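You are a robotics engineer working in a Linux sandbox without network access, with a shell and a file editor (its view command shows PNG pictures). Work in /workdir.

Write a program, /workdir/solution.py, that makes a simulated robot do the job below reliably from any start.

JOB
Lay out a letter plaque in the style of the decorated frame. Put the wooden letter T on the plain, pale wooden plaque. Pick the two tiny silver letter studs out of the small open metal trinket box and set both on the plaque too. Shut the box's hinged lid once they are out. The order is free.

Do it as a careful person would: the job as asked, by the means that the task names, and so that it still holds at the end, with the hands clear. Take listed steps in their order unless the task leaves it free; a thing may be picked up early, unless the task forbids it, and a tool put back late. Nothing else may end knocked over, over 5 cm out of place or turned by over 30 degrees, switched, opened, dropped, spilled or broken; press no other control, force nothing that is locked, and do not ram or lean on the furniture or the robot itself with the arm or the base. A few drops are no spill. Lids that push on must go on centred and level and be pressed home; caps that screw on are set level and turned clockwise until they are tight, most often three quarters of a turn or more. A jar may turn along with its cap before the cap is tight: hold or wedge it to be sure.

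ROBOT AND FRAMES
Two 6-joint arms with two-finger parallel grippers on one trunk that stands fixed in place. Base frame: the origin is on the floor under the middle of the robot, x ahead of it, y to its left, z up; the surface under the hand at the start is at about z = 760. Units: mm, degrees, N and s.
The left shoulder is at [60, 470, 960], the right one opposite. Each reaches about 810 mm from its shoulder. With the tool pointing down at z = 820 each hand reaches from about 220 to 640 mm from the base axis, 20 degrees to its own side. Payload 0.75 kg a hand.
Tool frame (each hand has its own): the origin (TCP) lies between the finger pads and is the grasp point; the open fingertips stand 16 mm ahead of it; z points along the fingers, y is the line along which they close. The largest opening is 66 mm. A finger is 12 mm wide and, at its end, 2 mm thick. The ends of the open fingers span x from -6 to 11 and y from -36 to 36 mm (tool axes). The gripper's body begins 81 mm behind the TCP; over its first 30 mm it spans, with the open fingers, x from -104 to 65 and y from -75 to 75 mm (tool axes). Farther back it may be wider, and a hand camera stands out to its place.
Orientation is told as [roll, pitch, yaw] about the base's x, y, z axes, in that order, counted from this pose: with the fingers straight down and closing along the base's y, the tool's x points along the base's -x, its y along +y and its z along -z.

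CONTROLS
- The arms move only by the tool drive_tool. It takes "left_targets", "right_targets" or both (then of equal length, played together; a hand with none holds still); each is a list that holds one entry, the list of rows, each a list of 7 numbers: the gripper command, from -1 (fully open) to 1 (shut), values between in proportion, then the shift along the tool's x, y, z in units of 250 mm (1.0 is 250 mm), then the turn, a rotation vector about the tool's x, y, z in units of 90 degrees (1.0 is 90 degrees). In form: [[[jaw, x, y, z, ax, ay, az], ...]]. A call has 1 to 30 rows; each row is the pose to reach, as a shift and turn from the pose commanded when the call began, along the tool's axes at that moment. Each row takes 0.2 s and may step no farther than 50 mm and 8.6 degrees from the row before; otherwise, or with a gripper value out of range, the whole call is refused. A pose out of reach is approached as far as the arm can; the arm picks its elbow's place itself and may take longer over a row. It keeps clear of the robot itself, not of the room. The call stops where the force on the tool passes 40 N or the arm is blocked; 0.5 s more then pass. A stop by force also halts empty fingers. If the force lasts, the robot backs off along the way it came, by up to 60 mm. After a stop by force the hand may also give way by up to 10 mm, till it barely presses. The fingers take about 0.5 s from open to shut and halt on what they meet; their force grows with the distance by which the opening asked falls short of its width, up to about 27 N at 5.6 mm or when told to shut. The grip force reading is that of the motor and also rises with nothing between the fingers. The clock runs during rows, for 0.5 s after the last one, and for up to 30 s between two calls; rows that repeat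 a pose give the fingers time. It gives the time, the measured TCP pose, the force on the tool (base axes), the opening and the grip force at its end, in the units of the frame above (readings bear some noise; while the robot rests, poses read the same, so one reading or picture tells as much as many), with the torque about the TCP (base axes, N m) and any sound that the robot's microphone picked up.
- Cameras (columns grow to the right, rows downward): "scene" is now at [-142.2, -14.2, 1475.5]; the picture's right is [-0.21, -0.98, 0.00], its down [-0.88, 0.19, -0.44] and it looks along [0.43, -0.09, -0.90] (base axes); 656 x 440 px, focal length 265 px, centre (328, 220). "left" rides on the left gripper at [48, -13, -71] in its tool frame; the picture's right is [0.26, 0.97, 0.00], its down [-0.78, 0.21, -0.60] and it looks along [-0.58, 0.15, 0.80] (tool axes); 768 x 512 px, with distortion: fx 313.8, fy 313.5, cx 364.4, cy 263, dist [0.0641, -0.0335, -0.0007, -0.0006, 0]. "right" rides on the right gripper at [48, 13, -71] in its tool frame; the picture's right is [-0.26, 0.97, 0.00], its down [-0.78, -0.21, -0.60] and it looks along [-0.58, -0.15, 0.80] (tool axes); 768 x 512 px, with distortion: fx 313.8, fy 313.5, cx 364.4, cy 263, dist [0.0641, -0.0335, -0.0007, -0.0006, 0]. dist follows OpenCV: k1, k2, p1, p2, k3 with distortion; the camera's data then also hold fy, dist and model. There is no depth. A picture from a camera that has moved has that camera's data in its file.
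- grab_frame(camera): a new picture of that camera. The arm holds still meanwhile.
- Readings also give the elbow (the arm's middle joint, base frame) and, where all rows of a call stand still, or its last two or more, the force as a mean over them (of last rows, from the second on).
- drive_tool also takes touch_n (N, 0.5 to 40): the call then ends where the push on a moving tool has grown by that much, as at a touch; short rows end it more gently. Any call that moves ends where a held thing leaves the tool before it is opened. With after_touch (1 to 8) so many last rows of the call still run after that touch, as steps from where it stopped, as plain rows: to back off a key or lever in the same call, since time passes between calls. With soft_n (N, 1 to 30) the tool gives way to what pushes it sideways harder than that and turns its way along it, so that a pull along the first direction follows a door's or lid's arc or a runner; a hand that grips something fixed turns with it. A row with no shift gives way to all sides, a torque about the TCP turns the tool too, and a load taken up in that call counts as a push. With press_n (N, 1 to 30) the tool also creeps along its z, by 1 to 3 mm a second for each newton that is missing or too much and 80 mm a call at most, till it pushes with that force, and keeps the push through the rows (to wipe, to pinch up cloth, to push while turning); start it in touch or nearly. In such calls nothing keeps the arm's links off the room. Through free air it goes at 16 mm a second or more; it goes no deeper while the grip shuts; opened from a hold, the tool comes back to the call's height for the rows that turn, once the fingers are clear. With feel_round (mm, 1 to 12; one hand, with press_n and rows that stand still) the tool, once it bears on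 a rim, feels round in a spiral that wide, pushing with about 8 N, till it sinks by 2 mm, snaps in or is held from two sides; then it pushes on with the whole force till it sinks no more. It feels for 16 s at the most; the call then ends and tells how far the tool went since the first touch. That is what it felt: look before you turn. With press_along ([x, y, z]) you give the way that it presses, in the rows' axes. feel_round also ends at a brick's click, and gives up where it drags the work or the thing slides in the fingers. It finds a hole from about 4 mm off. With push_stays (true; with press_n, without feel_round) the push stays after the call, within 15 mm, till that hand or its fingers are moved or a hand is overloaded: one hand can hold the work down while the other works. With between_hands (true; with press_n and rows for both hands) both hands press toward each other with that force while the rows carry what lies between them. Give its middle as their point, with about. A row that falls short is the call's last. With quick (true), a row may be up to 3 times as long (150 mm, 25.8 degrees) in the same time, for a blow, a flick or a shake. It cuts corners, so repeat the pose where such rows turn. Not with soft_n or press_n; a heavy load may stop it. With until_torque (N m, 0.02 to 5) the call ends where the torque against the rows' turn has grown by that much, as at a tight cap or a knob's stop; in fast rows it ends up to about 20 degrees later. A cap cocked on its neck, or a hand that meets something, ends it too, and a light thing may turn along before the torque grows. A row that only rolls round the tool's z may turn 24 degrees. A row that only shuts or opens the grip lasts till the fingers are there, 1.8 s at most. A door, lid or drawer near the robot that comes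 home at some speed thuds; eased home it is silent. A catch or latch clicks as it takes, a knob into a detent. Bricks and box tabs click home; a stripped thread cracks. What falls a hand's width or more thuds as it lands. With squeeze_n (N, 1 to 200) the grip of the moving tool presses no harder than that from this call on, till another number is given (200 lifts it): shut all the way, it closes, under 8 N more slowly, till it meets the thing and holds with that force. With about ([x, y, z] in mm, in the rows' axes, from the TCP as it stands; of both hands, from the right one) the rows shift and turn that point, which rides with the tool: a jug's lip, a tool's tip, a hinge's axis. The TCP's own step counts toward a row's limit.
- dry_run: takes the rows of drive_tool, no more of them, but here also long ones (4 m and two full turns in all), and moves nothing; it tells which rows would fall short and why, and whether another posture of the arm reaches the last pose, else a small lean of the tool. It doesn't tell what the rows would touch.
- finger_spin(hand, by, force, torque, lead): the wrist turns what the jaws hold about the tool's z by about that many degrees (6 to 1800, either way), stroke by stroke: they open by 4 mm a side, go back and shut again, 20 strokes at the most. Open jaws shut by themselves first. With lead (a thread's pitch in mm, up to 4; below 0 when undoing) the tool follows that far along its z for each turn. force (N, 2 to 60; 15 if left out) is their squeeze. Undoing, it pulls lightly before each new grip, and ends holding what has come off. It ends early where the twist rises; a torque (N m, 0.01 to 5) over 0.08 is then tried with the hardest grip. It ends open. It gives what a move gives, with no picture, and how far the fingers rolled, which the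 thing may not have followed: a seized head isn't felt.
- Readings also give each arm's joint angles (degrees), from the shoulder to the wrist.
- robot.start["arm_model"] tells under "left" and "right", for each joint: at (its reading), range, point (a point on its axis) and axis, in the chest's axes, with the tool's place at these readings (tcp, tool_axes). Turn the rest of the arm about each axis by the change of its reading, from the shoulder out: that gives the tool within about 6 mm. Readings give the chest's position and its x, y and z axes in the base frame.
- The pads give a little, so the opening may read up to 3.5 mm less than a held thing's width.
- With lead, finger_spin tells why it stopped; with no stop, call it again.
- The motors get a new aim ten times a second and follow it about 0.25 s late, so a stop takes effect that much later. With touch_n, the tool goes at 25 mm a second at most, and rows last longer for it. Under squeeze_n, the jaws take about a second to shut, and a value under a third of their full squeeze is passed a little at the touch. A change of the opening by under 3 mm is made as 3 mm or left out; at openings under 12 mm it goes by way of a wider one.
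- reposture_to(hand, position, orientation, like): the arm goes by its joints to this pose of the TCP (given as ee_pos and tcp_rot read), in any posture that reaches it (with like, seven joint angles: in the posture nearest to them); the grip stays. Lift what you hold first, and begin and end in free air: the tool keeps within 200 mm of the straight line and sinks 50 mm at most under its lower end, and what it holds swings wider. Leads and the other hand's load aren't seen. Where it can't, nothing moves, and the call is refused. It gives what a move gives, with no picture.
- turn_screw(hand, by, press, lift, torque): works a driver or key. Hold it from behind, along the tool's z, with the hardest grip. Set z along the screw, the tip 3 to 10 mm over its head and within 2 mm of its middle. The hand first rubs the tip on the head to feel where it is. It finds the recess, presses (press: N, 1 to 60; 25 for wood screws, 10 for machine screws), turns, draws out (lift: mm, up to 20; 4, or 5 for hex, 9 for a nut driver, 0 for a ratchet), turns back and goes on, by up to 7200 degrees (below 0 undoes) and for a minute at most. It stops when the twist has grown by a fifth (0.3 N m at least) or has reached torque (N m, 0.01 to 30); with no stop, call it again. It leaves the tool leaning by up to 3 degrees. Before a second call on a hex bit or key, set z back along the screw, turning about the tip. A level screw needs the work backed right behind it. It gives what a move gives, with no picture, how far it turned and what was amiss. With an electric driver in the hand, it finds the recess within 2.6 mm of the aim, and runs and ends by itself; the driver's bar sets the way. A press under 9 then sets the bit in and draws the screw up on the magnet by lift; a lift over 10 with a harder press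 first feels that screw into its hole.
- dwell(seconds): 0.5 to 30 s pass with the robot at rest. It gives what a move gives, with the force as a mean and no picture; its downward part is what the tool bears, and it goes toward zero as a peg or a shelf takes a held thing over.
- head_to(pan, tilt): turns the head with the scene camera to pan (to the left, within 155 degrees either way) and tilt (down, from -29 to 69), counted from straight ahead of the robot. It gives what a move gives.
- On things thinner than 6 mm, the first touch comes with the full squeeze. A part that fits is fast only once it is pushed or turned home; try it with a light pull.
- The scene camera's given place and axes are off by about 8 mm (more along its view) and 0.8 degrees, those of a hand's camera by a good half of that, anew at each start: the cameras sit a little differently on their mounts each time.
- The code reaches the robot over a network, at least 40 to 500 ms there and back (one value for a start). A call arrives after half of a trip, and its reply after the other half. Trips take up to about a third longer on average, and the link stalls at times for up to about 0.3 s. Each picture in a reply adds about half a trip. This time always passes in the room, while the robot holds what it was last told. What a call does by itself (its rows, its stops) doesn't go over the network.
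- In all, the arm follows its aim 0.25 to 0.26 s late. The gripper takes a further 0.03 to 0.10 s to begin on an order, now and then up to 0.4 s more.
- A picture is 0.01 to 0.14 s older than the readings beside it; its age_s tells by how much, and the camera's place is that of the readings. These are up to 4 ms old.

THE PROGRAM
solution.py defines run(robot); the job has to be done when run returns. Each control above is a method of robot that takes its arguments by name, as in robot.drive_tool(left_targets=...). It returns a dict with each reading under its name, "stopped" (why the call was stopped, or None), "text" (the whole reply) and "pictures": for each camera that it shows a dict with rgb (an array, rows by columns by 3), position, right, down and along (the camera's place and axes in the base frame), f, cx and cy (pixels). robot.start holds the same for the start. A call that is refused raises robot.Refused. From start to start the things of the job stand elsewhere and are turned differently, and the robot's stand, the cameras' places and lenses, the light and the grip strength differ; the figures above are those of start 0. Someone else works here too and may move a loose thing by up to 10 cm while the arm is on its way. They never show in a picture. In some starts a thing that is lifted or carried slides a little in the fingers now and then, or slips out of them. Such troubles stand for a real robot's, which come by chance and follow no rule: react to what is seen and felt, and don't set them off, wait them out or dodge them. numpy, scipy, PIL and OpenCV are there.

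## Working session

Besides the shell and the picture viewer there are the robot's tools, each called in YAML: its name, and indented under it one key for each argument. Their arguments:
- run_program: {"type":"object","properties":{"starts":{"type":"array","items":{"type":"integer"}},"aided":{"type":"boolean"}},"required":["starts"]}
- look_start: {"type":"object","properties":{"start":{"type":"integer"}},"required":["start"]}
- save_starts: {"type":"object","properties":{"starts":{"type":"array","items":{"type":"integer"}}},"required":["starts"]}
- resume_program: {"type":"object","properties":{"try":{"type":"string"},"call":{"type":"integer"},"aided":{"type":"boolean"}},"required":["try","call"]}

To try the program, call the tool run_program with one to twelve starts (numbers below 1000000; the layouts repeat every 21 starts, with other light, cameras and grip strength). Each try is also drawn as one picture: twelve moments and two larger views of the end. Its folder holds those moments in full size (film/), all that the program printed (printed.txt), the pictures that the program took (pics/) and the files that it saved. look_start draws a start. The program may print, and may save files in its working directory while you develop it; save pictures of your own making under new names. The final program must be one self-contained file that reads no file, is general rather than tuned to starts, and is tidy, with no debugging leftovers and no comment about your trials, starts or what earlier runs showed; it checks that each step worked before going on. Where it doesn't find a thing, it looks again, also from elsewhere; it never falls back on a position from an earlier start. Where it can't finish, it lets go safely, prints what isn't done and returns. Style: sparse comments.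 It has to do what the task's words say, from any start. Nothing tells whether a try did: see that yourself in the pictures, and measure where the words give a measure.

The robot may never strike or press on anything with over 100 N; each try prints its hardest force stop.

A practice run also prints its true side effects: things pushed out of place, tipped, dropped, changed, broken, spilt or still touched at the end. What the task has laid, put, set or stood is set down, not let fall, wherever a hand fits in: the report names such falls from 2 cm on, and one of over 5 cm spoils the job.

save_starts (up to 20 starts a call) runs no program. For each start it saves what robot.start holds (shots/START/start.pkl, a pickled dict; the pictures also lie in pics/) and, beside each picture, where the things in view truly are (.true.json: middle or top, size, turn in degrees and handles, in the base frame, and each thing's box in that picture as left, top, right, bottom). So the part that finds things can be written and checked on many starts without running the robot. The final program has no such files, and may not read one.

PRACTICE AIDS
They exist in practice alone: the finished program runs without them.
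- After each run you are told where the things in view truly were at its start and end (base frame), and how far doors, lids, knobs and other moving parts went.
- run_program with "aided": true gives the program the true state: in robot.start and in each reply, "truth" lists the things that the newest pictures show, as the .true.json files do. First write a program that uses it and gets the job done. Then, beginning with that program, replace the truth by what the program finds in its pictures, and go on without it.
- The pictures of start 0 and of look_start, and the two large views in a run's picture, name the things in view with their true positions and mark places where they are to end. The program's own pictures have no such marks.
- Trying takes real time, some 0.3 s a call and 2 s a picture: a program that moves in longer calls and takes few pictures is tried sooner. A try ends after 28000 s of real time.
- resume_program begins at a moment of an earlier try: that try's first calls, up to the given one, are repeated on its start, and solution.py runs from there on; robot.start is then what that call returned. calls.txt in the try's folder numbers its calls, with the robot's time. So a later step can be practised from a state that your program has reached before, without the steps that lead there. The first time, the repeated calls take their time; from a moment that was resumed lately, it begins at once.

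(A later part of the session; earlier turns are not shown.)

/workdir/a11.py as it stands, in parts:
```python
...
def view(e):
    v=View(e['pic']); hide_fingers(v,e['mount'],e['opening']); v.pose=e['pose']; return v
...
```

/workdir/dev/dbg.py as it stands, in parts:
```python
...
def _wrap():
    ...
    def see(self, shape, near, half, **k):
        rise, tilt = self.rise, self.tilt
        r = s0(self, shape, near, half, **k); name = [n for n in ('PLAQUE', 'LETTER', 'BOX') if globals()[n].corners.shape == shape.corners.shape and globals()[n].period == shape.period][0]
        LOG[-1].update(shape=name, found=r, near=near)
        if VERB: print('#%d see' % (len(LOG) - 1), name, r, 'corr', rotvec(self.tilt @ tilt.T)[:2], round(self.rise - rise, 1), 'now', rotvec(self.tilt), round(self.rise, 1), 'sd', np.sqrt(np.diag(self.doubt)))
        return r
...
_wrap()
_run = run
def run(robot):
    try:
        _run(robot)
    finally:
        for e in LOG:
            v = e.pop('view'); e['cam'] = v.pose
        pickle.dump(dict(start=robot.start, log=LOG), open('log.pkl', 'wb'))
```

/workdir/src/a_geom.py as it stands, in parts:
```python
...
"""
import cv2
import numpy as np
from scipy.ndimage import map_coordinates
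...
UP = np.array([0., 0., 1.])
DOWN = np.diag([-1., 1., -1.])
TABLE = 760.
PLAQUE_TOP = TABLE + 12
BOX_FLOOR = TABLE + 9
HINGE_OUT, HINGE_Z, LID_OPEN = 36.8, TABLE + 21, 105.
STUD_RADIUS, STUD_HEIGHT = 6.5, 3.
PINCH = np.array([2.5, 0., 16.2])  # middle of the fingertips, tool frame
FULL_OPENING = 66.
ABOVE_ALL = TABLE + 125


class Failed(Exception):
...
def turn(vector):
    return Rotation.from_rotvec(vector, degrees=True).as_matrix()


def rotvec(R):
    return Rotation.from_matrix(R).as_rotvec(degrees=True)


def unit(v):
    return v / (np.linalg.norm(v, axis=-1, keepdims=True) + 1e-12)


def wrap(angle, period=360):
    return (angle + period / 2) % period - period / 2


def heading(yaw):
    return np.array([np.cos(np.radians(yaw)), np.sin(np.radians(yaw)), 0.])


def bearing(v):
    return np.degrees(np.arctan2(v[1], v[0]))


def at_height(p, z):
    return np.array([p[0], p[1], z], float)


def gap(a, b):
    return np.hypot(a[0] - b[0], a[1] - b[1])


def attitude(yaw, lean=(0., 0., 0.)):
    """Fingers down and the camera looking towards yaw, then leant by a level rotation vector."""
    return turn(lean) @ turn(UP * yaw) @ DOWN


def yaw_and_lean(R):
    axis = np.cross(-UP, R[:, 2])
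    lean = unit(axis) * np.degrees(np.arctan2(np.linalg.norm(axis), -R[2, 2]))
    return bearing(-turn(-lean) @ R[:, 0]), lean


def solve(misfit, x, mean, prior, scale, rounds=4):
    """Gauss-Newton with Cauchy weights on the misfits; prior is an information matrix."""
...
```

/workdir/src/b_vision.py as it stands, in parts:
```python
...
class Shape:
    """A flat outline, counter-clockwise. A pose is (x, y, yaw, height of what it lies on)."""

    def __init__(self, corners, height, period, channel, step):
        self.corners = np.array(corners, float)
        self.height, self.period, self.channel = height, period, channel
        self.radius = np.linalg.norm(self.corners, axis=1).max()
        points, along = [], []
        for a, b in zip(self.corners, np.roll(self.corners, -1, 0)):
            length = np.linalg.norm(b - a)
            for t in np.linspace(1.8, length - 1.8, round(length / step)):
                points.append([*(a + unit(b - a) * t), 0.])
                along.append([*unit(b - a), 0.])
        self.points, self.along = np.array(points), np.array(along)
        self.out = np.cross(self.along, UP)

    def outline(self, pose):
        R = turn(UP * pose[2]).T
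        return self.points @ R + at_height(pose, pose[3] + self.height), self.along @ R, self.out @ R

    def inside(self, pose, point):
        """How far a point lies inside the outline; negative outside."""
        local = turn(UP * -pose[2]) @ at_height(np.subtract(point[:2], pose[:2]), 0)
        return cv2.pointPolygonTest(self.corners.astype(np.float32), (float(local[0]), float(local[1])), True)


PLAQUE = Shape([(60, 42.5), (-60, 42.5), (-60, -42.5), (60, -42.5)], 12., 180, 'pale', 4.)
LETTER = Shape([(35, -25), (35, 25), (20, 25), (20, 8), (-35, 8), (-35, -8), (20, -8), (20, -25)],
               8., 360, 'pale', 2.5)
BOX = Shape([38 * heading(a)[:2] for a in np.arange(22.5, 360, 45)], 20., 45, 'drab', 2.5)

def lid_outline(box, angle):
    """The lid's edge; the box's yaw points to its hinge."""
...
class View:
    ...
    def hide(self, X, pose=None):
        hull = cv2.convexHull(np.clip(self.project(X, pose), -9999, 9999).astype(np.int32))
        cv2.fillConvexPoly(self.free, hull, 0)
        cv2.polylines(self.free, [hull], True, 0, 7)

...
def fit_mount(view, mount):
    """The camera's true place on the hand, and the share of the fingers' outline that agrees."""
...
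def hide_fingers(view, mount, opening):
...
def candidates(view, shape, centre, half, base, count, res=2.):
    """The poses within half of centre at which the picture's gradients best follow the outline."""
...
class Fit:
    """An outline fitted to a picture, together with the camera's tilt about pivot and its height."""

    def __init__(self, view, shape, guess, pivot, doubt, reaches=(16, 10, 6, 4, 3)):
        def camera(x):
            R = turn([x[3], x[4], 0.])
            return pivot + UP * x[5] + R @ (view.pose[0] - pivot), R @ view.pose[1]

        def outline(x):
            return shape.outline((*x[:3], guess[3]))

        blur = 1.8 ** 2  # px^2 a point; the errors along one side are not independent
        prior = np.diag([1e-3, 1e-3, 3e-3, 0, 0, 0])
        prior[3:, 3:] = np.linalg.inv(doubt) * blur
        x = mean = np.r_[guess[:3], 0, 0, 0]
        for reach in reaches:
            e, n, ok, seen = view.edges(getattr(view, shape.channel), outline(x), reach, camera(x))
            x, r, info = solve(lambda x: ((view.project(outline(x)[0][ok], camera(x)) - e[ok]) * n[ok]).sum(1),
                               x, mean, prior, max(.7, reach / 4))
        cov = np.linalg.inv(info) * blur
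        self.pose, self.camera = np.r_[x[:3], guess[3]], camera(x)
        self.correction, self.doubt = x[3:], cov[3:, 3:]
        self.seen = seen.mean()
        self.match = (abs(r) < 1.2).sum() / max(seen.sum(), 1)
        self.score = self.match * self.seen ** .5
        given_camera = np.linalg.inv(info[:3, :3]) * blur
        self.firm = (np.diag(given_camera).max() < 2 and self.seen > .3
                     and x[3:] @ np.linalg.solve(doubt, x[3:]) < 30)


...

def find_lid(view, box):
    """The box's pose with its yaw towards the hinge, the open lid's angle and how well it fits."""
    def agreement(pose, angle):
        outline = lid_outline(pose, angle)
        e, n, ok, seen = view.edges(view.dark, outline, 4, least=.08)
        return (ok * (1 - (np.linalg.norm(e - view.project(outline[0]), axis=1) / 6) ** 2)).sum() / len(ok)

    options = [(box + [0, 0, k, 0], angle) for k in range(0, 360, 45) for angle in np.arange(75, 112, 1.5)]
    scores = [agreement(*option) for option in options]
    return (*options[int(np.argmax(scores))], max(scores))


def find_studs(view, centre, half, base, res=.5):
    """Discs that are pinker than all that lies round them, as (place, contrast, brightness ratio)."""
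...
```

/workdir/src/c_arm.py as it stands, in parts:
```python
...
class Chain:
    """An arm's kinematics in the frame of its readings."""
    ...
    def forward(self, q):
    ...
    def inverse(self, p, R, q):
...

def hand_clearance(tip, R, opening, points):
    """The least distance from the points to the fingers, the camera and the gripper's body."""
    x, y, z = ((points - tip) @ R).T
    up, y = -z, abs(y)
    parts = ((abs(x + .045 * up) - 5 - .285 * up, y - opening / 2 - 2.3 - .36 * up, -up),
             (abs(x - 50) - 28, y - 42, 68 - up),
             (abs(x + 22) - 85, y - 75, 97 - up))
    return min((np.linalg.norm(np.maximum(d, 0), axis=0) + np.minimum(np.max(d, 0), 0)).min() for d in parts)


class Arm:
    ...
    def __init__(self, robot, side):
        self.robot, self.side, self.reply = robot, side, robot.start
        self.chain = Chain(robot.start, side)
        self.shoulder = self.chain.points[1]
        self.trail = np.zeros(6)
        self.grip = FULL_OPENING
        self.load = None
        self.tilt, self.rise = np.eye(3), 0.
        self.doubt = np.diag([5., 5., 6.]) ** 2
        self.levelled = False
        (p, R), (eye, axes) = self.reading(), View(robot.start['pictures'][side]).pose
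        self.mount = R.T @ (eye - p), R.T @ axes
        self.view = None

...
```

View /workdir/v/s.png

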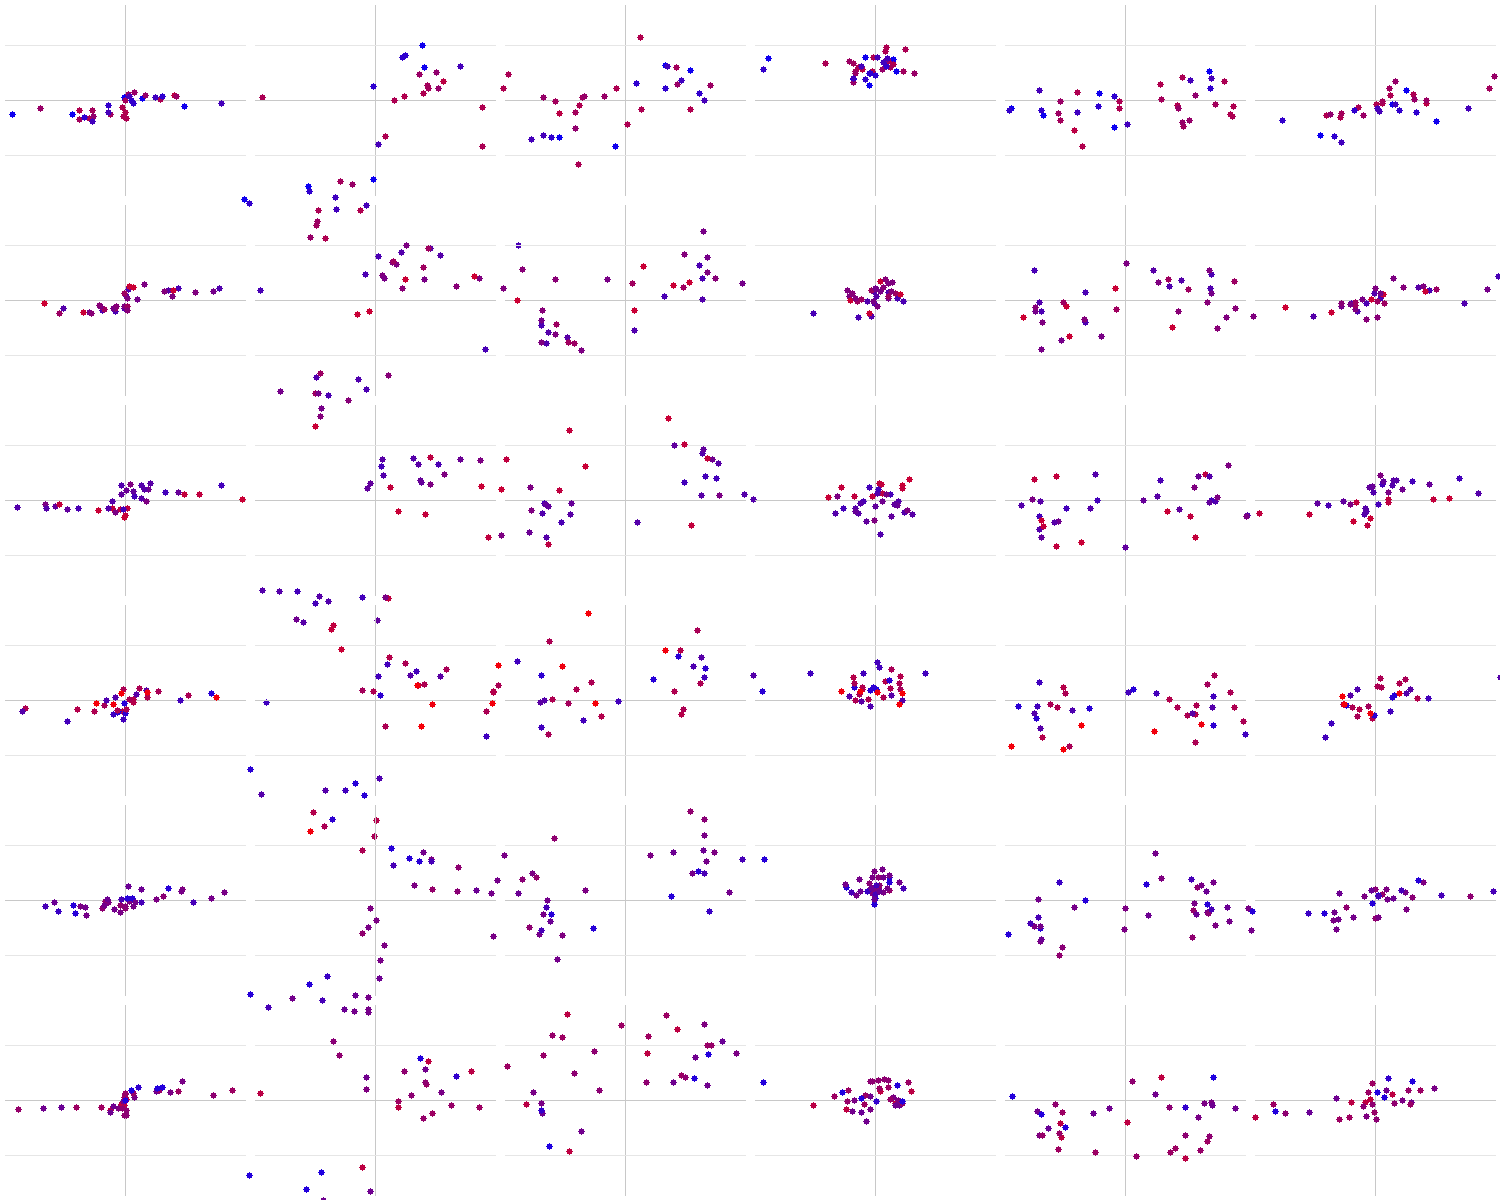

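```bash
cd /workdir && cat > a13.py <<'E'
import pickle,numpy as np
exec(open('src/a_geom.py').read()+open('src/b_vision.py').read()+open('src/c_arm.py').read())
np.set_printoptions(suppress=True,precision=2,linewidth=200,floatmode='fixed',sign=' ')
s,side=0,'right'
st=pickle.load(open(f'runs/008_start{s}/log.pkl','rb'))['start']; C=Chain(st,side)
for m in [m for m in pickle.load(open(f'runs/008_start{s}/mov.pkl','rb')) if m['side']==side][:44]:
    p0,_,_=C.forward(m['q0']); p,R,_=C.forward(m['q']); pc,Rc,_=C.forward(m['qc']); u=unit((p-C.points[1])*[1,1,0])
    print('%2d'%m['n'],'r%4.0f'%((p-C.points[1])@u),'dr%6.1f dz%6.1f'%((p-p0)@u,(p-p0)[2]),'dq',(m['q']-m['q0'])[[1,2,4]],'lag',(m['qc']-m['q'])[[1,2,4]],'lag r%5.1f z%5.1f'%((pc-p)@u,(pc-p)[2]),'pitch%5.2f'%(rotvec(Rc@R.T)@np.cross(u,UP)),'errz',round(m['err'][2],1) if 'err' in m else '')
E
python a13.py
```

```text
30 r 589 dr 259.2 dz -50.3 dq [ 34.54 -49.42   8.86] lag [ 0.47 -0.84  0.34] lag r  1.3 z -0.3 pitch 0.03 errz -5.8
 2 r 589 dr   0.2 dz   0.1 dq [-0.05  0.08 -0.12] lag [ 0.52 -0.92  0.46] lag r  1.1 z -0.4 pitch-0.06 errz 
 4 r 588 dr  -0.9 dz  21.2 dq [-1.55 -1.05  1.62] lag [-2.01 -1.17  0.41] lag r  2.9 z 27.2 pitch 2.77 errz -14.5
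 2 r 588 dr  -0.2 dz   0.5 dq [-0.19  0.27 -0.17] lag [-1.82 -1.44  0.58] lag r  3.0 z 26.7 pitch 2.69 errz 
 3 r 591 dr   2.9 dz -11.5 dq [ 1.14  0.04 -1.09] lag [ 0.11 -0.45  0.15] lag r  0.9 z  1.4 pitch 0.20 errz 4.5
 2 r 591 dr   0.2 dz   0.1 dq [ 0.08 -0.16  0.09] lag [ 0.03 -0.29  0.06] lag r  0.7 z  1.3 pitch 0.20 errz 
 3 r 591 dr  -0.7 dz  -4.3 dq [ 0.29  0.24 -0.08] lag [-0.01 -0.18 -0.04] lag r  0.7 z  1.1 pitch 0.22 errz 0.3
 2 r 591 dr   0.0 dz   0.1 dq [ 0.02 -0.06  0.04] lag [-0.03 -0.12 -0.07] lag r  0.7 z  1.0 pitch 0.22 errz 
 3 r 591 dr   0.6 dz  -0.8 dq [ 0.15 -0.12 -0.07] lag [-0.65  0.21 -0.15] lag r  0.4 z  5.7 pitch 0.60 errz -0.4
 2 r 591 dr  -0.0 dz  -0.1 dq [-0.02  0.06 -0.04] lag [-0.64  0.15 -0.12] lag r  0.4 z  5.8 pitch 0.60 errz 
22 r 438 dr-133.5 dz   6.4 dq [-31.06  52.78 -15.77] lag [-1.82  0.75 -0.16] lag r -2.2 z 10.2 pitch 1.22 errz -0.9
 4 r 435 dr  -3.8 dz  29.6 dq [-2.38 -2.30  4.81] lag [-1.57 -0.69  0.52] lag r  1.7 z 15.4 pitch 1.73 errz -1.3
 4 r 438 dr   3.0 dz -20.5 dq [ 1.20  2.29 -4.34] lag [ 0.58  0.53 -0.28] lag r -2.2 z -7.1 pitch-0.84 errz 8.2
 4 r 439 dr   1.5 dz  -7.8 dq [ 1.11 -0.13 -0.40] lag [ 1.00 -0.84  0.12] lag r  3.3 z -3.5 pitch-0.27 errz 0.4
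 3 r 435 dr  -3.8 dz  -3.8 dq [-0.03  0.82 -0.14] lag [-1.45  0.63 -0.50] lag r -0.6 z  7.9 pitch 1.32 errz -3.3
21 r 592 dr 156.8 dz   2.7 dq [ 28.70 -49.88  12.67] lag [ 0.21 -0.13 -0.12] lag r  0.7 z -1.4 pitch 0.04 errz 1.3
 4 r 591 dr  -0.6 dz  17.2 dq [-1.19 -0.98  1.34] lag [-2.52 -0.10 -0.10] lag r  1.2 z 26.7 pitch 2.72 errz -11.5
 3 r 593 dr   2.0 dz  -6.0 dq [ 0.50  0.22 -0.86] lag [ 0.06  1.13 -0.85] lag r -0.9 z -6.7 pitch-0.34 errz 12.5
 4 r 603 dr  10.1 dz -12.7 dq [ 2.54 -2.25 -1.22] lag [ 0.33 -0.25 -0.56] lag r  2.5 z -1.7 pitch 0.47 errz -0.2
 4 r 593 dr  -9.8 dz -11.3 dq [-0.20  2.27  0.64] lag [-2.00 -0.17  0.28] lag r  1.2 z 21.6 pitch 1.90 errz -11.5
 9 r 581 dr -12.2 dz  18.9 dq [-0.61 -2.65  6.30] lag [-1.47 -0.03 -0.08] lag r  1.1 z 15.2 pitch 1.59 errz 5.6
 2 r 581 dr   0.1 dz   0.4 dq [ 0.06 -0.19  0.13] lag [-1.53  0.16 -0.21] lag r  1.0 z 14.8 pitch 1.59 errz 
 4 r 579 dr  -2.4 dz  21.7 dq [-1.72 -0.87  1.69] lag [-2.28  0.05 -0.49] lag r  1.7 z 23.0 pitch 2.72 errz -2.4
 2 r 579 dr   0.2 dz   0.7 dq [-0.07  0.01 -0.06] lag [-2.21  0.04 -0.43] lag r  1.5 z 22.3 pitch 2.60 errz 
 4 r 582 dr   2.8 dz -20.7 dq [ 1.41  1.28 -2.14] lag [ 0.22  0.60 -0.38] lag r -0.8 z -5.4 pitch-0.44 errz 7.7
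 2 r 582 dr  -0.1 dz  -0.4 dq [-0.04  0.15 -0.11] lag [ 0.25  0.45 -0.27] lag r -0.7 z -5.0 pitch-0.44 errz 
 3 r 582 dr   0.7 dz  -7.0 dq [ 1.32 -1.19  0.66] lag [ 0.26 -0.23  0.01] lag r  0.5 z -1.4 pitch-0.04 errz 0.3
 2 r 583 dr   0.2 dz   0.1 dq [ 0.09 -0.19  0.10] lag [ 0.17 -0.05 -0.08] lag r  0.3 z -1.5 pitch-0.04 errz 
 3 r 575 dr  -7.7 dz -10.7 dq [-1.64  5.11 -2.41] lag [-2.22  0.26 -0.25] lag r  1.6 z 20.9 pitch 2.21 errz -10.3
 2 r 575 dr  -0.1 dz   0.1 dq [-0.02  0.03 -0.00] lag [-2.19  0.23 -0.25] lag r  1.7 z 20.8 pitch 2.21 errz 
10 r 571 dr  -1.7 dz   4.9 dq [-0.35 -0.30  1.42] lag [-1.54  0.06 -0.15] lag r  1.4 z 15.1 pitch 1.63 errz 2.1
 4 r 570 dr  -1.8 dz  25.5 dq [-2.16 -0.80  1.67] lag [-2.49  0.06 -0.41] lag r  1.7 z 24.6 pitch 2.84 errz -2.4
 4 r 572 dr   2.5 dz -16.4 dq [ 0.96  1.34 -2.18] lag [ 0.47  0.28 -0.03] lag r -1.2 z -6.2 pitch-0.73 errz 11.2
 4 r 565 dr  -7.3 dz -13.2 dq [ 1.94 -1.18  2.84] lag [ 0.50 -0.52  0.09] lag r  1.1 z -2.2 pitch-0.07 errz -1.9
 3 r 570 dr   5.7 dz   2.0 dq [ 2.11 -4.38  2.17] lag [ 0.21  0.05 -0.38] lag r  1.0 z -2.3 pitch 0.12 errz 0.1
 8 r 472 dr -97.9 dz  16.3 dq [-25.51  42.27 -16.65] lag [-1.88  0.56 -0.20] lag r -1.1 z 12.6 pitch 1.52 errz -5.5
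 4 r 470 dr  -2.3 dz  35.0 dq [-2.27 -3.19  5.05] lag [-1.67 -0.68  0.21] lag r  1.9 z 17.3 pitch 2.14 errz -0.5
 4 r 472 dr   1.5 dz -20.4 dq [ 0.44  3.28 -4.71] lag [ 0.77  0.12 -0.19] lag r -0.2 z -6.9 pitch-0.70 errz 9.0
 3 r 469 dr  -2.5 dz  -8.3 dq [ 0.51  0.80 -0.42] lag [ 0.80  0.20 -0.11] lag r -1.0 z -7.6 pitch-0.89 errz 0.8
 3 r 469 dr  -0.2 dz  -0.7 dq [-0.01  0.16 -0.15] lag [ 0.24  0.31  0.06] lag r -1.8 z -3.5 pitch-0.61 errz 0.1
 7 r 491 dr  26.3 dz  -6.8 dq [ 5.00 -6.90  2.32] lag [ 0.60 -0.72  0.35] lag r  1.7 z -1.5 pitch-0.24 errz -2.2
 2 r 491 dr   0.2 dz   0.1 dq [-0.03  0.03 -0.10] lag [ 0.63 -0.75  0.45] lag r  1.5 z -1.6 pitch-0.34 errz 
 4 r 492 dr   0.8 dz  23.6 dq [-0.12 -4.39  5.40] lag [-1.91 -0.64  0.39] lag r  1.3 z 19.8 pitch 2.17 errz -8.5
 2 r 492 dr   0.1 dz   0.4 dq [-0.08  0.05 -0.07] lag [-1.84 -0.69  0.46] lag r  1.3 z 19.4 pitch 2.07 errz 
```

```bash
cd /workdir && python - <<'E'
s=open('src/c_arm.py').read()
i=s.index('def hand_clearance')
s=s[:i]+'''def clearance(pose, opening, points, load=0.):
    """The least distance from the points to the fingers, a held thing of that radius, the camera and the body."""
    x, y, z = ((points - pose[0]) @ attitude(*pose[1:])).T
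    up, y = -z, abs(y)
    parts = ((abs(x + .045 * up) - 5 - .285 * up, y - opening / 2 - 2.3 - .36 * up, -up),
             (np.hypot(x, y) - load, abs(up - 4) - 4),
             (abs(x - 50) - 28, y - 42, 68 - up),
             (abs(x + 22) - 85, y - 75, 97 - up))
    return min((np.linalg.norm(np.maximum(d, 0), axis=0) + np.minimum(np.max(d, 0), 0)).min() for d in parts)


def raised(pose, height):
    return pose[0] + UP * height, *pose[1:]


class Arm:
    """Poses are those of the fingertips, as (tip, yaw, lean), corrected by what the camera saw."""
    TRAIL = np.array([.17, 1.3, .4, .15, .2, .2])  # degrees by which friction holds each joint back
    AFTER_STOP = np.array([0, .6, 0, 0, 0, 0])
    REACH, WRIST = 588., 216.

    def __init__(self, robot, side):
        self.robot, self.side, self.reply = robot, side, robot.start
        self.chain = Chain(robot.start, side)
        self.shoulder = self.chain.points[1]
        self.trail = self.AFTER_STOP
        self.grip = FULL_OPENING
        self.load = None  # the hull of what is held, tool frame
        self.tilt, self.shift = np.eye(3), np.zeros(3)
        self.doubt = np.diag([5., 5., 6.]) ** 2
        self.calibrated = self.parked = False
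        (p, R), (eye, axes) = self.reading(), View(robot.start['pictures'][side]).pose
        self.mount = R.T @ (eye - p), R.T @ axes
        self.view = None

    def reading(self):
        R = Rotation.from_euler('xyz', self.reply[self.side + '_tcp_rot'], degrees=True).as_matrix()
        return np.array(self.reply[self.side + '_ee_pos']), R @ DOWN

    def joints(self):
        return self.chain.inverse(*self.reading(), np.array(self.reply[self.side + '_joint angles'])[Chain.JOINTS])

    def tool(self):
        p, R = self.reading()
        return p + self.shift, self.tilt @ R

    @property
    def pose(self):
        p, R = self.tool()
        return p + R @ PINCH, *yaw_and_lean(R)

    @property
    def tip(self):
        return self.pose[0]

    @property
    def opening(self):
        return self.reply[self.side + '_grip_width']

    def outward(self, point):
        return bearing(point[:2] - self.shoulder[:2])

    def twist(self, tip, yaw):
        """The last joint's share of a yaw."""
        return wrap(yaw - self.outward(tip))

    def reaches(self, pose):
        wrist = pose[0] - self.shift - self.WRIST * self.tilt.T @ attitude(*pose[1:])[:, 2]
        return np.linalg.norm(wrist - self.shoulder) < self.REACH

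    def first_in_reach(self, point, pose_for):
        axis = np.cross(heading(self.outward(point)), UP)
        for angle in range(0, 50, 2):
            if self.reaches(pose_for(axis * angle)):
                return pose_for(axis * angle)
        raise Failed('a place is out of reach')

    def stance(self, tip, yaw, lean=0.):
        """That pose, leant outwards no more than reaching it takes."""
        return self.first_in_reach(tip, lambda more: (tip, yaw, lean + more))

    def vantage(self, point, z, yaw):
        """A pose at height z from which the point shows above the fingertips."""
        def pose_for(lean):
            R = attitude(yaw, lean)
            eye, ray = R @ (self.mount[0] - PINCH), R @ self.mount[1] @ [0, -.4, 1]
            return point - eye - ray * (point[2] - z - eye[2]) / ray[2], yaw, lean

        return self.first_in_reach(point, pose_for)

    def between(self, a, b, t):
        tip = a[0] + t * (b[0] - a[0])
        twist = (1 - t) * self.twist(*a[:2]) + t * self.twist(*b[:2])
        return tip, self.outward(tip) + twist, (1 - t) * a[2] + t * b[2]

    def drive(self, rows, **options):
        rows = [[1 - 2 * self.grip / FULL_OPENING, *map(float, row)] for row in rows]
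        self.reply = self.robot.drive_tool(**{self.side + '_targets': [rows]}, **options)
        return self.reply['stopped']

    def set_grip(self, opening):
        if opening != self.grip:
            self.grip, self.load = opening, None
            self.drive(np.zeros((4, 6)))

    def follow(self, path, **options):
        """Runs through the poses, one a row, leading each joint by its friction. Tells of a stop."""
        start, q, trail = self.pose, self.joints(), self.trail
        aims = [q + self.TRAIL * trail]
        for tip, yaw, lean in path:
            R = attitude(yaw, lean)
            q, before = self.chain.inverse(tip - R @ PINCH - self.shift, self.tilt.T @ R, q), q
            trail = np.clip(trail + (q - before) / .1, -1, 1)
            aims.append(q + self.TRAIL * trail)
        poses = [self.chain.forward(aim)[:2] for aim in aims + aims[-1:]]
        self.parked = False
        for i in range(0, len(poses) - 1, 30):
            p0, R0 = poses[i]
            rows = [np.r_[(p - p0) @ R0 / 250, rotvec(R0.T @ R) / 90] for p, R in poses[i + 1:i + 31]]
            stop = self.drive(rows, **options)
            if stop:
                break
        self.trail = self.AFTER_STOP if stop else np.clip((aims[-1] - self.joints()) / self.TRAIL, -1, 1)
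        travel = np.linalg.norm(self.tip - start[0]) + abs(wrap(self.pose[1] - start[1]))
        self.doubt = self.doubt + np.diag([1., 1., 3.]) * travel / 200
        if self.load is not None and (self.opening < 7 or 'left the' in (stop or '')):
            self.load = None
            raise Failed('it slipped out of the fingers')
        return stop

    def line(self, pose, pace):
        here = self.pose
        swing = abs(self.twist(*pose[:2]) - self.twist(*here[:2])) + abs(self.outward(pose[0]) - self.outward(here[0]))
        rows = max(np.linalg.norm(pose[0] - here[0]) / pace, (swing + np.linalg.norm(pose[2] - here[2])) / 3.5)
        t = np.linspace(0, 1, int(rows) + 3)[1:]
        return [self.between(here, pose, s) for s in t * t * (3 - 2 * t)]

    def go(self, pose, pace=12., within=8.):
        for _ in range(4):
            stop = self.follow(self.line(pose, pace))
            if stop:
                raise Failed(stop)
            if np.linalg.norm(self.tip - pose[0]) < within:
                return

    def lift(self, z):
        tip, yaw, lean = self.pose
        if tip[2] < z - 6:
            self.go(self.stance(at_height(tip, z), yaw, lean))

    def hop(self, pose):
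        """Goes there over the top of the open lid."""
        self.lift(ABOVE_ALL)
        if pose[0][2] < ABOVE_ALL - 1:
            self.go(self.stance(at_height(pose[0], ABOVE_ALL), *pose[1:]), 20.)
        self.go(pose, 20.)

    def touch(self, pose, force=3.):
        """Lowers the tip to the pose and on, until it meets something; tells how far above the pose."""
        def sink(depth, **options):
            here, there = self.pose, raised(pose, -depth)
            steps = np.linspace(0, 1, int(abs(here[0] - there[0])[2] / 2.5) + 2)[1:]
            return self.follow([self.between(here, there, t) for t in steps], **options)

        # A joint that turns back feels like a touch, so the hand is set going down first.
        if self.tip[2] > pose[0][2] + 7:
            sink(-5)
        sink(8 + 2 * force, touch_n=force)
        return self.tip[2] - pose[0][2]

    def park(self):
        if not self.parked:
            self.lift(ABOVE_ALL)
            tip, yaw, _ = self.pose
            self.go(self.stance(at_height(tip, max(tip[2], 990)), yaw), 20., 20.)
            self.go((np.array([300., np.sign(self.shoulder[1]) * 420, 1005.]), 0., np.zeros(3)), 20., 20.)
            self.parked = True

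    def picture(self):
        return View(self.robot.grab_frame(camera=self.side)['pictures'][self.side])

    def look(self):
        self.view = view = self.picture()
        hide_fingers(view, self.mount, self.opening)
        if self.load is not None:
            view.hide(self.load, self.mount)
        p, R = self.tool()
        view.pose = p + R @ self.mount[0], R @ self.mount[1]
        return view

    def see(self, shape, near, half):
        """Where the shape lies, or None. Its outline also corrects the hand's tilt and height."""
        fit = locate(self.look(), shape, near, half, self.tool()[0], self.doubt)
        if fit:
            self.view.pose = fit.camera
            self.tilt = turn([*fit.correction[:2], 0.]) @ self.tilt
            self.shift[2] += fit.correction[2]
            self.doubt = fit.doubt
            return fit.pose
'''
open('src/c_arm.py','w').write(s)
s=open('src/b_vision.py').read()
s=s.replace("def __init__(self, view, shape, guess, pivot, doubt, reaches=(16, 10, 6, 4, 3)):","def __init__(self, view, shape, guess, pivot, doubt, reaches=(16, 10, 6, 4, 3), spread=50.):")
s=s.replace('''        prior = np.diag([1e-3, 1e-3, 3e-3, 0, 0, 0])
        prior[3:, 3:] = np.linalg.inv(doubt) * blur
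''','''        prior = np.eye(6) / spread ** 2 * blur
        prior[3:, 3:] = np.linalg.inv(doubt) * blur
''')
i=s.index("        given_camera = "); j=s.index("def find_lid")
s=s[:i]+'''        self.plausible = x[3:] @ np.linalg.solve(doubt, x[3:]) < 30
        self.firm = self.plausible and self.seen > .3 and np.diag(np.linalg.inv(info[:3, :3])).max() * blur < 2


def locate(view, shape, near, half, pivot, doubt):
    """The fit of a shape that still lies at the pose near, else the best within half of it, or None."""
    fit = Fit(view, shape, near, pivot, doubt, spread=4.)
    if fit.plausible and fit.match > .8 and fit.seen > .2 and gap(fit.pose, near) < 12:
        return fit
    fits = [fit] + [Fit(view, shape, guess, pivot, doubt) for guess in candidates(view, shape, near, half, near[3], 4)]
    return max((f for f in fits if f.firm and f.match > .65), key=lambda f: f.score, default=None)


'''+s[j:]
s=s.replace("def __init__(self, corners, height, period, channel, step):\n        self.corners = np.array(corners, float)","def __init__(self, name, corners, height, period, channel, step):\n        self.name, self.corners = name, np.array(corners, float)")
s=s.replace("PLAQUE = Shape([","PLAQUE = Shape('the plaque', [").replace("LETTER = Shape([","LETTER = Shape('the letter T', [").replace("BOX = Shape([","BOX = Shape('the box', [")
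open('src/b_vision.py','w').write(s)
s=open('src/a_geom.py').read()
s=s.replace("ABOVE_ALL = TABLE + 125\n","CARRY, ABOVE_ALL = TABLE + 37, TABLE + 125\n").replace("import cv2\n","import itertools\n\nimport cv2\n")
open('src/a_geom.py','w').write(s)
E
cat > src/d_job.py <<'E'
# ---------------------------------------------------------------- the job

def ring(centre, radius, count=12):
    return np.array([centre + radius * heading(a) for a in np.arange(0, 360, 360 / count)])


class Job:
    def __init__(self, robot):
        self.robot = robot
        self.left, self.right = Arm(robot, 'left'), Arm(robot, 'right')
        self.where = {}
        self.hinge = None
        self.studs = []

    def survey(self, shape):
        """Poses at which the head camera may see the shape, the likeliest first."""
        if not (self.left.parked and self.right.parked and self.scene):
            self.left.park()
            self.right.park()
            self.robot.head_to(pan=0, tilt=52)
        self.scene = view = View(self.robot.grab_frame(camera='scene')['pictures']['scene'])
        return [Fit(view, shape, guess, view.pose[0], np.diag([.01, .01, .1]) ** 2, (3, 2, 2)).pose
                for guess in candidates(view, shape, (400, 0), 400, TABLE, 3, 2.5)]

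    def bring(self, arm, shape, near, z, swing=0.):
        (self.right if arm is self.left else self.left).park()
        point = at_height(near, near[3] + shape.height)
        arm.hop(arm.vantage(point, z, arm.outward(point) + swing))

    def calibrate(self, arm):
        """Locates the hand's camera, then ties the arm's readings to the plaque as the head camera sees it."""
        arm.set_grip(FULL_OPENING)
        for attempt, swing in enumerate((0, 40, -40, 0, 40, -40)):
            plaque = self.survey(PLAQUE)[attempt // 3]
            self.bring(arm, PLAQUE, plaque, ABOVE_ALL + 20, swing)
            mount, share = fit_mount(arm.picture(), arm.mount)
            if share < .9 - .05 * attempt:
                continue
            arm.mount = mount
            seen = arm.see(PLAQUE, plaque, 60)
            if seen is None or abs(wrap(plaque[2] - seen[2], 180)) > 15:
                continue
            arm.tilt = turn(UP * wrap(plaque[2] - seen[2], 180)) @ arm.tilt
            self.bring(arm, PLAQUE, seen, ABOVE_ALL, swing)
            seen = arm.see(PLAQUE, np.r_[seen[:2], plaque[2:]], 60)
            if seen is not None and gap(seen, plaque) < 35:
                arm.shift[:2] += (plaque - seen)[:2]
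                arm.calibrated, self.where[PLAQUE] = True, np.r_[plaque[:2], seen[2:]]
                return
        raise Failed('the plaque was not found')

    def find(self, arm, shape):
        """Looks where the shape was last seen, from elsewhere, and then wherever the head camera suggests."""
        def leads():
            if shape in self.where:
                yield self.where[shape]
            yield from self.survey(shape)

        if not arm.calibrated:
            self.calibrate(arm)
        for near in leads():
            for z, swing in ((ABOVE_ALL, 0), (ABOVE_ALL + 70, 35)):
                self.bring(arm, shape, near, z, swing)
                pose = arm.see(shape, near, 130)
                if pose is not None and (gap(pose, near) > 25 or z > ABOVE_ALL):
                    self.bring(arm, shape, pose, ABOVE_ALL, swing)
                    pose = arm.see(shape, pose, 40)
                if pose is not None:
                    self.where[shape] = pose
                    return pose
        raise Failed(shape.name + ' was not found')

    def track(self, arm, shape):
        """A new look at close range, at something that should not have moved."""
        was = self.where[shape]
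        pose = arm.see(shape, was, 15)
        if pose is None or gap(pose, was) > 15 or abs(wrap(pose[2] - was[2], shape.period)) > 12:
            raise Failed(shape.name + ' is not where it was')
        pose[2] = was[2] + wrap(pose[2] - was[2], shape.period)
        self.where[shape] = pose
        return pose

    def find_box(self):
        box = self.find(self.right, BOX)
        self.where[BOX], angle, score = find_lid(self.right.view, box)
        return self.where[BOX]

    def box_points(self):
        box = self.where[BOX]
        rim, lid = BOX.outline(box)[0], lid_outline(box, LID_OPEN)[0]
        middle = lid.mean(0)
        inner = rim + 3 * unit(at_height(box, rim[0, 2]) - rim)
        return np.vstack([rim, inner, lid, (lid + middle) / 2, middle + 14 * heading(box[2])])

    def carry(self, arm, goal, radius):
        """Takes the load to above the goal, low and round the lid, so that a slip is only a short fall."""
        arm.lift(CARRY)
        points, start, box = self.box_points(), arm.pose, self.where[BOX]
        end = arm.stance(at_height(goal[0], CARRY), *goal[1:])
        needed = min(10, *(clearance(p, 16, points, radius) - 1 for p in (start, end)))
        corners = ring(at_height(box, CARRY) + 50 * heading(box[2]), 90 + radius)

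        def length(way):
            return np.linalg.norm(np.diff([start[0], *way, end[0]], axis=0), axis=1).sum()

        for way in sorted((w for n in range(3) for w in itertools.permutations(corners, n)), key=length):
            try:
                poses = [arm.stance(corner, goal[1]) for corner in way] + [end]
            except Failed:
                continue
            if all(clearance(arm.between(a, b, t), 16, points, radius) > needed
                   for a, b in zip([start] + poses, poses) for t in np.linspace(0, 1, 13)):
                for pose in poses:
                    arm.go(pose)
                return
        arm.hop(end)

    def set_down(self, arm, goal, radius, opening):
        was = self.where[PLAQUE]
        self.carry(arm, goal, radius)
        now = self.track(arm, PLAQUE)
        goal = arm.stance(goal[0] + at_height(now - was, 0), *goal[1:])
        if arm.touch(goal) > 5:
            arm.touch(goal, 6.)
        arm.set_grip(opening)
        place = at_height(arm.tip, PLAQUE_TOP)
        arm.lift(CARRY + 10)
        return place

    def plan_letter(self, letter, plaque):
        """Grasp and release poses that keep the T level and lay it square to the plaque, leaning least."""
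        arm, points, options = self.left, self.box_points(), []
        for flip, quarter, slide, angle in itertools.product((0, 180), range(4), (0, -15, 15), range(-36, 37, 3)):
            ends = ((at_height(letter, letter[3]), letter[2] + flip),
                    (at_height(plaque, PLAQUE_TOP) + slide * heading(plaque[2]), plaque[2] + 90 * quarter + flip))
            grasp, release = ((tip, yaw, angle * np.cross(heading(yaw), UP)) for tip, yaw in ends)
            twists = [arm.twist(*end) for end in ends]
            if max(map(abs, twists)) < 150 and arm.reaches(grasp) and arm.reaches(release):
                room = min(clearance(grasp, 36, points), clearance(release, 30, points, LETTER.radius), 12)
                cost = (abs(angle) + .2 * max(-angle, 0) + .3 * abs(slide) + 8 * (quarter % 2 == 0) - 4 * room
                        + .02 * abs(twists[0] - twists[1]) + .02 * max(map(abs, twists)))
                options.append((cost, grasp, release, release[1] - flip))
        if not options:
            raise Failed('the letter T is out of reach')
        return min(options, key=lambda option: option[0])[1:]

    def lay_letter(self):
        arm = self.left
        plaque = self.find(arm, PLAQUE)
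        letter = self.find(arm, LETTER)
        grasp, release, yaw = self.plan_letter(letter, plaque)
        arm.set_grip(36)
        arm.hop(raised(grasp, 50))
        for height in (20, 12):
            now = self.track(arm, LETTER)
            pose = at_height(now, now[3]), grasp[1] + now[2] - letter[2], grasp[2]
            arm.go(raised(pose, height), within=2.)
        if arm.touch(pose) > 5:
            raise Failed('a finger landed on the letter T')
        arm.set_grip(0)
        if not 12 < arm.opening < 19:
            raise Failed('the letter T was missed')
        arm.load = PINCH + [[x, y, z] for x in (-42, 42) for y in (-28, 28) for z in (0, -8)] @ turn(UP * 0)
        arm.look()
        place = self.set_down(arm, release, LETTER.radius, 30)
        self.where[LETTER] = np.r_[place[:2], yaw, PLAQUE_TOP]
        arm.look()
        arm.set_grip(FULL_OPENING)
        self.find(arm, PLAQUE)

    def obstacles(self, studs):
        return np.vstack([self.box_points(), LETTER.outline(self.where[LETTER])[0],
                          *(ring(stud + UP * STUD_HEIGHT, STUD_RADIUS) for stud in studs)])

    def plan_stud(self, plaque):
        """The release pose on the plaque with the most room about it, leaning least."""
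        arm, points, options = self.right, self.obstacles(self.studs), []
        for u, v in itertools.product(range(-44, 45, 4), range(-24, 25, 4)):
            spot = at_height(plaque, PLAQUE_TOP) + turn(UP * plaque[2]) @ [u, v, 0]
            free = min([-LETTER.inside(self.where[LETTER], spot)] + [gap(spot, s) - STUD_RADIUS for s in self.studs])
            if free < 14:
                continue
            for swing in (0, -30, 30, -60, 60):
                pose = arm.stance(spot, arm.outward(spot) + swing)
                lean = np.linalg.norm(pose[2])
                room = min(clearance(pose, 21, points), clearance(raised(pose, 30), 21, points), 10)
                merit = (3 * room + min(PLAQUE.inside(plaque, spot), 26) + .5 * min(free, 22)
                         - lean * (.5 + abs(swing) / 120) - abs(swing) / 20)
                options.append((merit, pose))
        if not options:
            raise Failed('no room on the plaque')
        return max(options, key=lambda option: option[0])[1]

    def studs_in_box(self):
        return [place for place, contrast, _ in find_studs(self.right.view, self.where[BOX], 27, BOX_FLOOR)[:2]
                if contrast > .075]

    def pick_stud(self, stud, others):
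        arm, points = self.right, self.obstacles(others)
        yaws = arm.outward(stud) + np.arange(-140, 141, 5)
        poses = [arm.stance(stud, yaw) for yaw in yaws]
        pose = max(poses, key=lambda p: min(clearance(p, 21, points), 7) - abs(wrap(p[1] - self.where[BOX][2])) / 50)
        arm.set_grip(21)
        arm.hop(raised(pose, 45))
        for height in (22, 14):
            self.track(arm, BOX)
            seen = [s for s in find_studs(arm.view, pose[0], 8, BOX_FLOOR) if s[1] > .05]
            if not seen:
                raise Failed('the stud is not where it was')
            pose = seen[0][0], *pose[1:]
            arm.go(raised(pose, height), within=1.5)
        if arm.touch(pose) > 2.6:
            raise Failed('a finger landed on something')
        arm.look()
        arm.set_grip(0)
        if not 8 < arm.opening < 15:
            raise Failed('the stud was missed')
        arm.load = ring(PINCH - [0, 0, 2], 8)

    def lay_studs(self):
        arm = self.right
        for _ in range(2):
            plaque = self.find(arm, PLAQUE)
            print(find_studs(arm.view, plaque, 70, PLAQUE_TOP)[:3])
            release = self.plan_stud(plaque)
            self.find_box()
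            studs = self.studs_in_box()
            self.pick_stud(studs[0], studs[1:])
            self.studs.append(self.set_down(arm, release, STUD_RADIUS, 21))
            arm.set_grip(FULL_OPENING)
        plaque = self.find(arm, PLAQUE)
        print(find_studs(arm.view, plaque, 70, PLAQUE_TOP)[:3])

    def shut_lid(self):
        arm, box = self.right, self.find_box()
        back = heading(box[2])

        def behind(angle, off):
            """The pose that far off the lid's outside, near its free edge."""
            cos, sin = heading(angle)[:2]
            return arm.stance(at_height(box, HINGE_Z) + back * (HINGE_OUT - 58 * cos + off * sin)
                              + UP * (58 * sin + off * cos), box[2])

        arm.set_grip(0)
        arm.hop(behind(LID_OPEN, 24))
        arm.go(behind(LID_OPEN, 12), 4.)
        arm.follow([behind(angle, 8) for angle in np.arange(LID_OPEN, 12, -3.5)])
        arm.touch(behind(0, 4))
        arm.lift(ABOVE_ALL)
        arm.set_grip(FULL_OPENING)
        self.bring(arm, BOX, box, ABOVE_ALL)
        arm.look()


def run(robot):
    job = Job(robot)
    job.scene = None
    for shape in (LETTER, BOX):
        job.where[shape] = job.survey(shape)[0]
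    job.find_box()
    job.lay_letter()
    job.lay_studs()
    job.shut_lid()
    job.right.park()
E
python - <<'E'
s=open('/workdir/dev/dbg.py').read()
s=s.replace("rise, tilt = self.rise, self.tilt","rise, tilt = self.shift[2], self.tilt").replace("self.rise","self.shift[2]")
s=s.replace("name = [n for n in ('PLAQUE', 'LETTER', 'BOX') if globals()[n].corners.shape == shape.corners.shape and globals()[n].period == shape.period][0]","name = [n for n in ('PLAQUE', 'LETTER', 'BOX') if globals()[n].name == shape.name][0]")
s=s.replace("_run = run\n","""_run = run
import builtins, re, sys, traceback
_out = open('dbg.txt', 'w')
def print(*a, **k):
    t = re.sub(r'np.float(32|64)\\((-?\\d*\\.?\\d{0,3})[^)]*\\)', r'\\2', ' '.join(map(str, a))).replace('array', '')
    _out.write(t + '\\n'); _out.flush()
    if not t.startswith((' ', '#', '[')): builtins.print(t[:150])
""")
s=s.replace("    finally:\n","    except Exception:\n        print(traceback.format_exc()); raise\n    finally:\n")
open('/workdir/dev/dbg.py','w').write(s)
E
cat > mk.sh <<'E'
#!/bin/bash
# ./mk.sh [extra dev files]: builds solution.py
cd /workdir; python - "$@" <<'P'
import sys
parts=['src/a_geom.py','src/b_vision.py','src/c_arm.py','src/d_job.py']+sys.argv[1:]
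open('solution.py','w').write('\n\n\n'.join(open(p).read().strip('\n') for p in parts)+'\n')
P
python -m py_compile solution.py
E
chmod +x mk.sh; ./mk.sh dev/dbg.py
```

```text
(no output)
```

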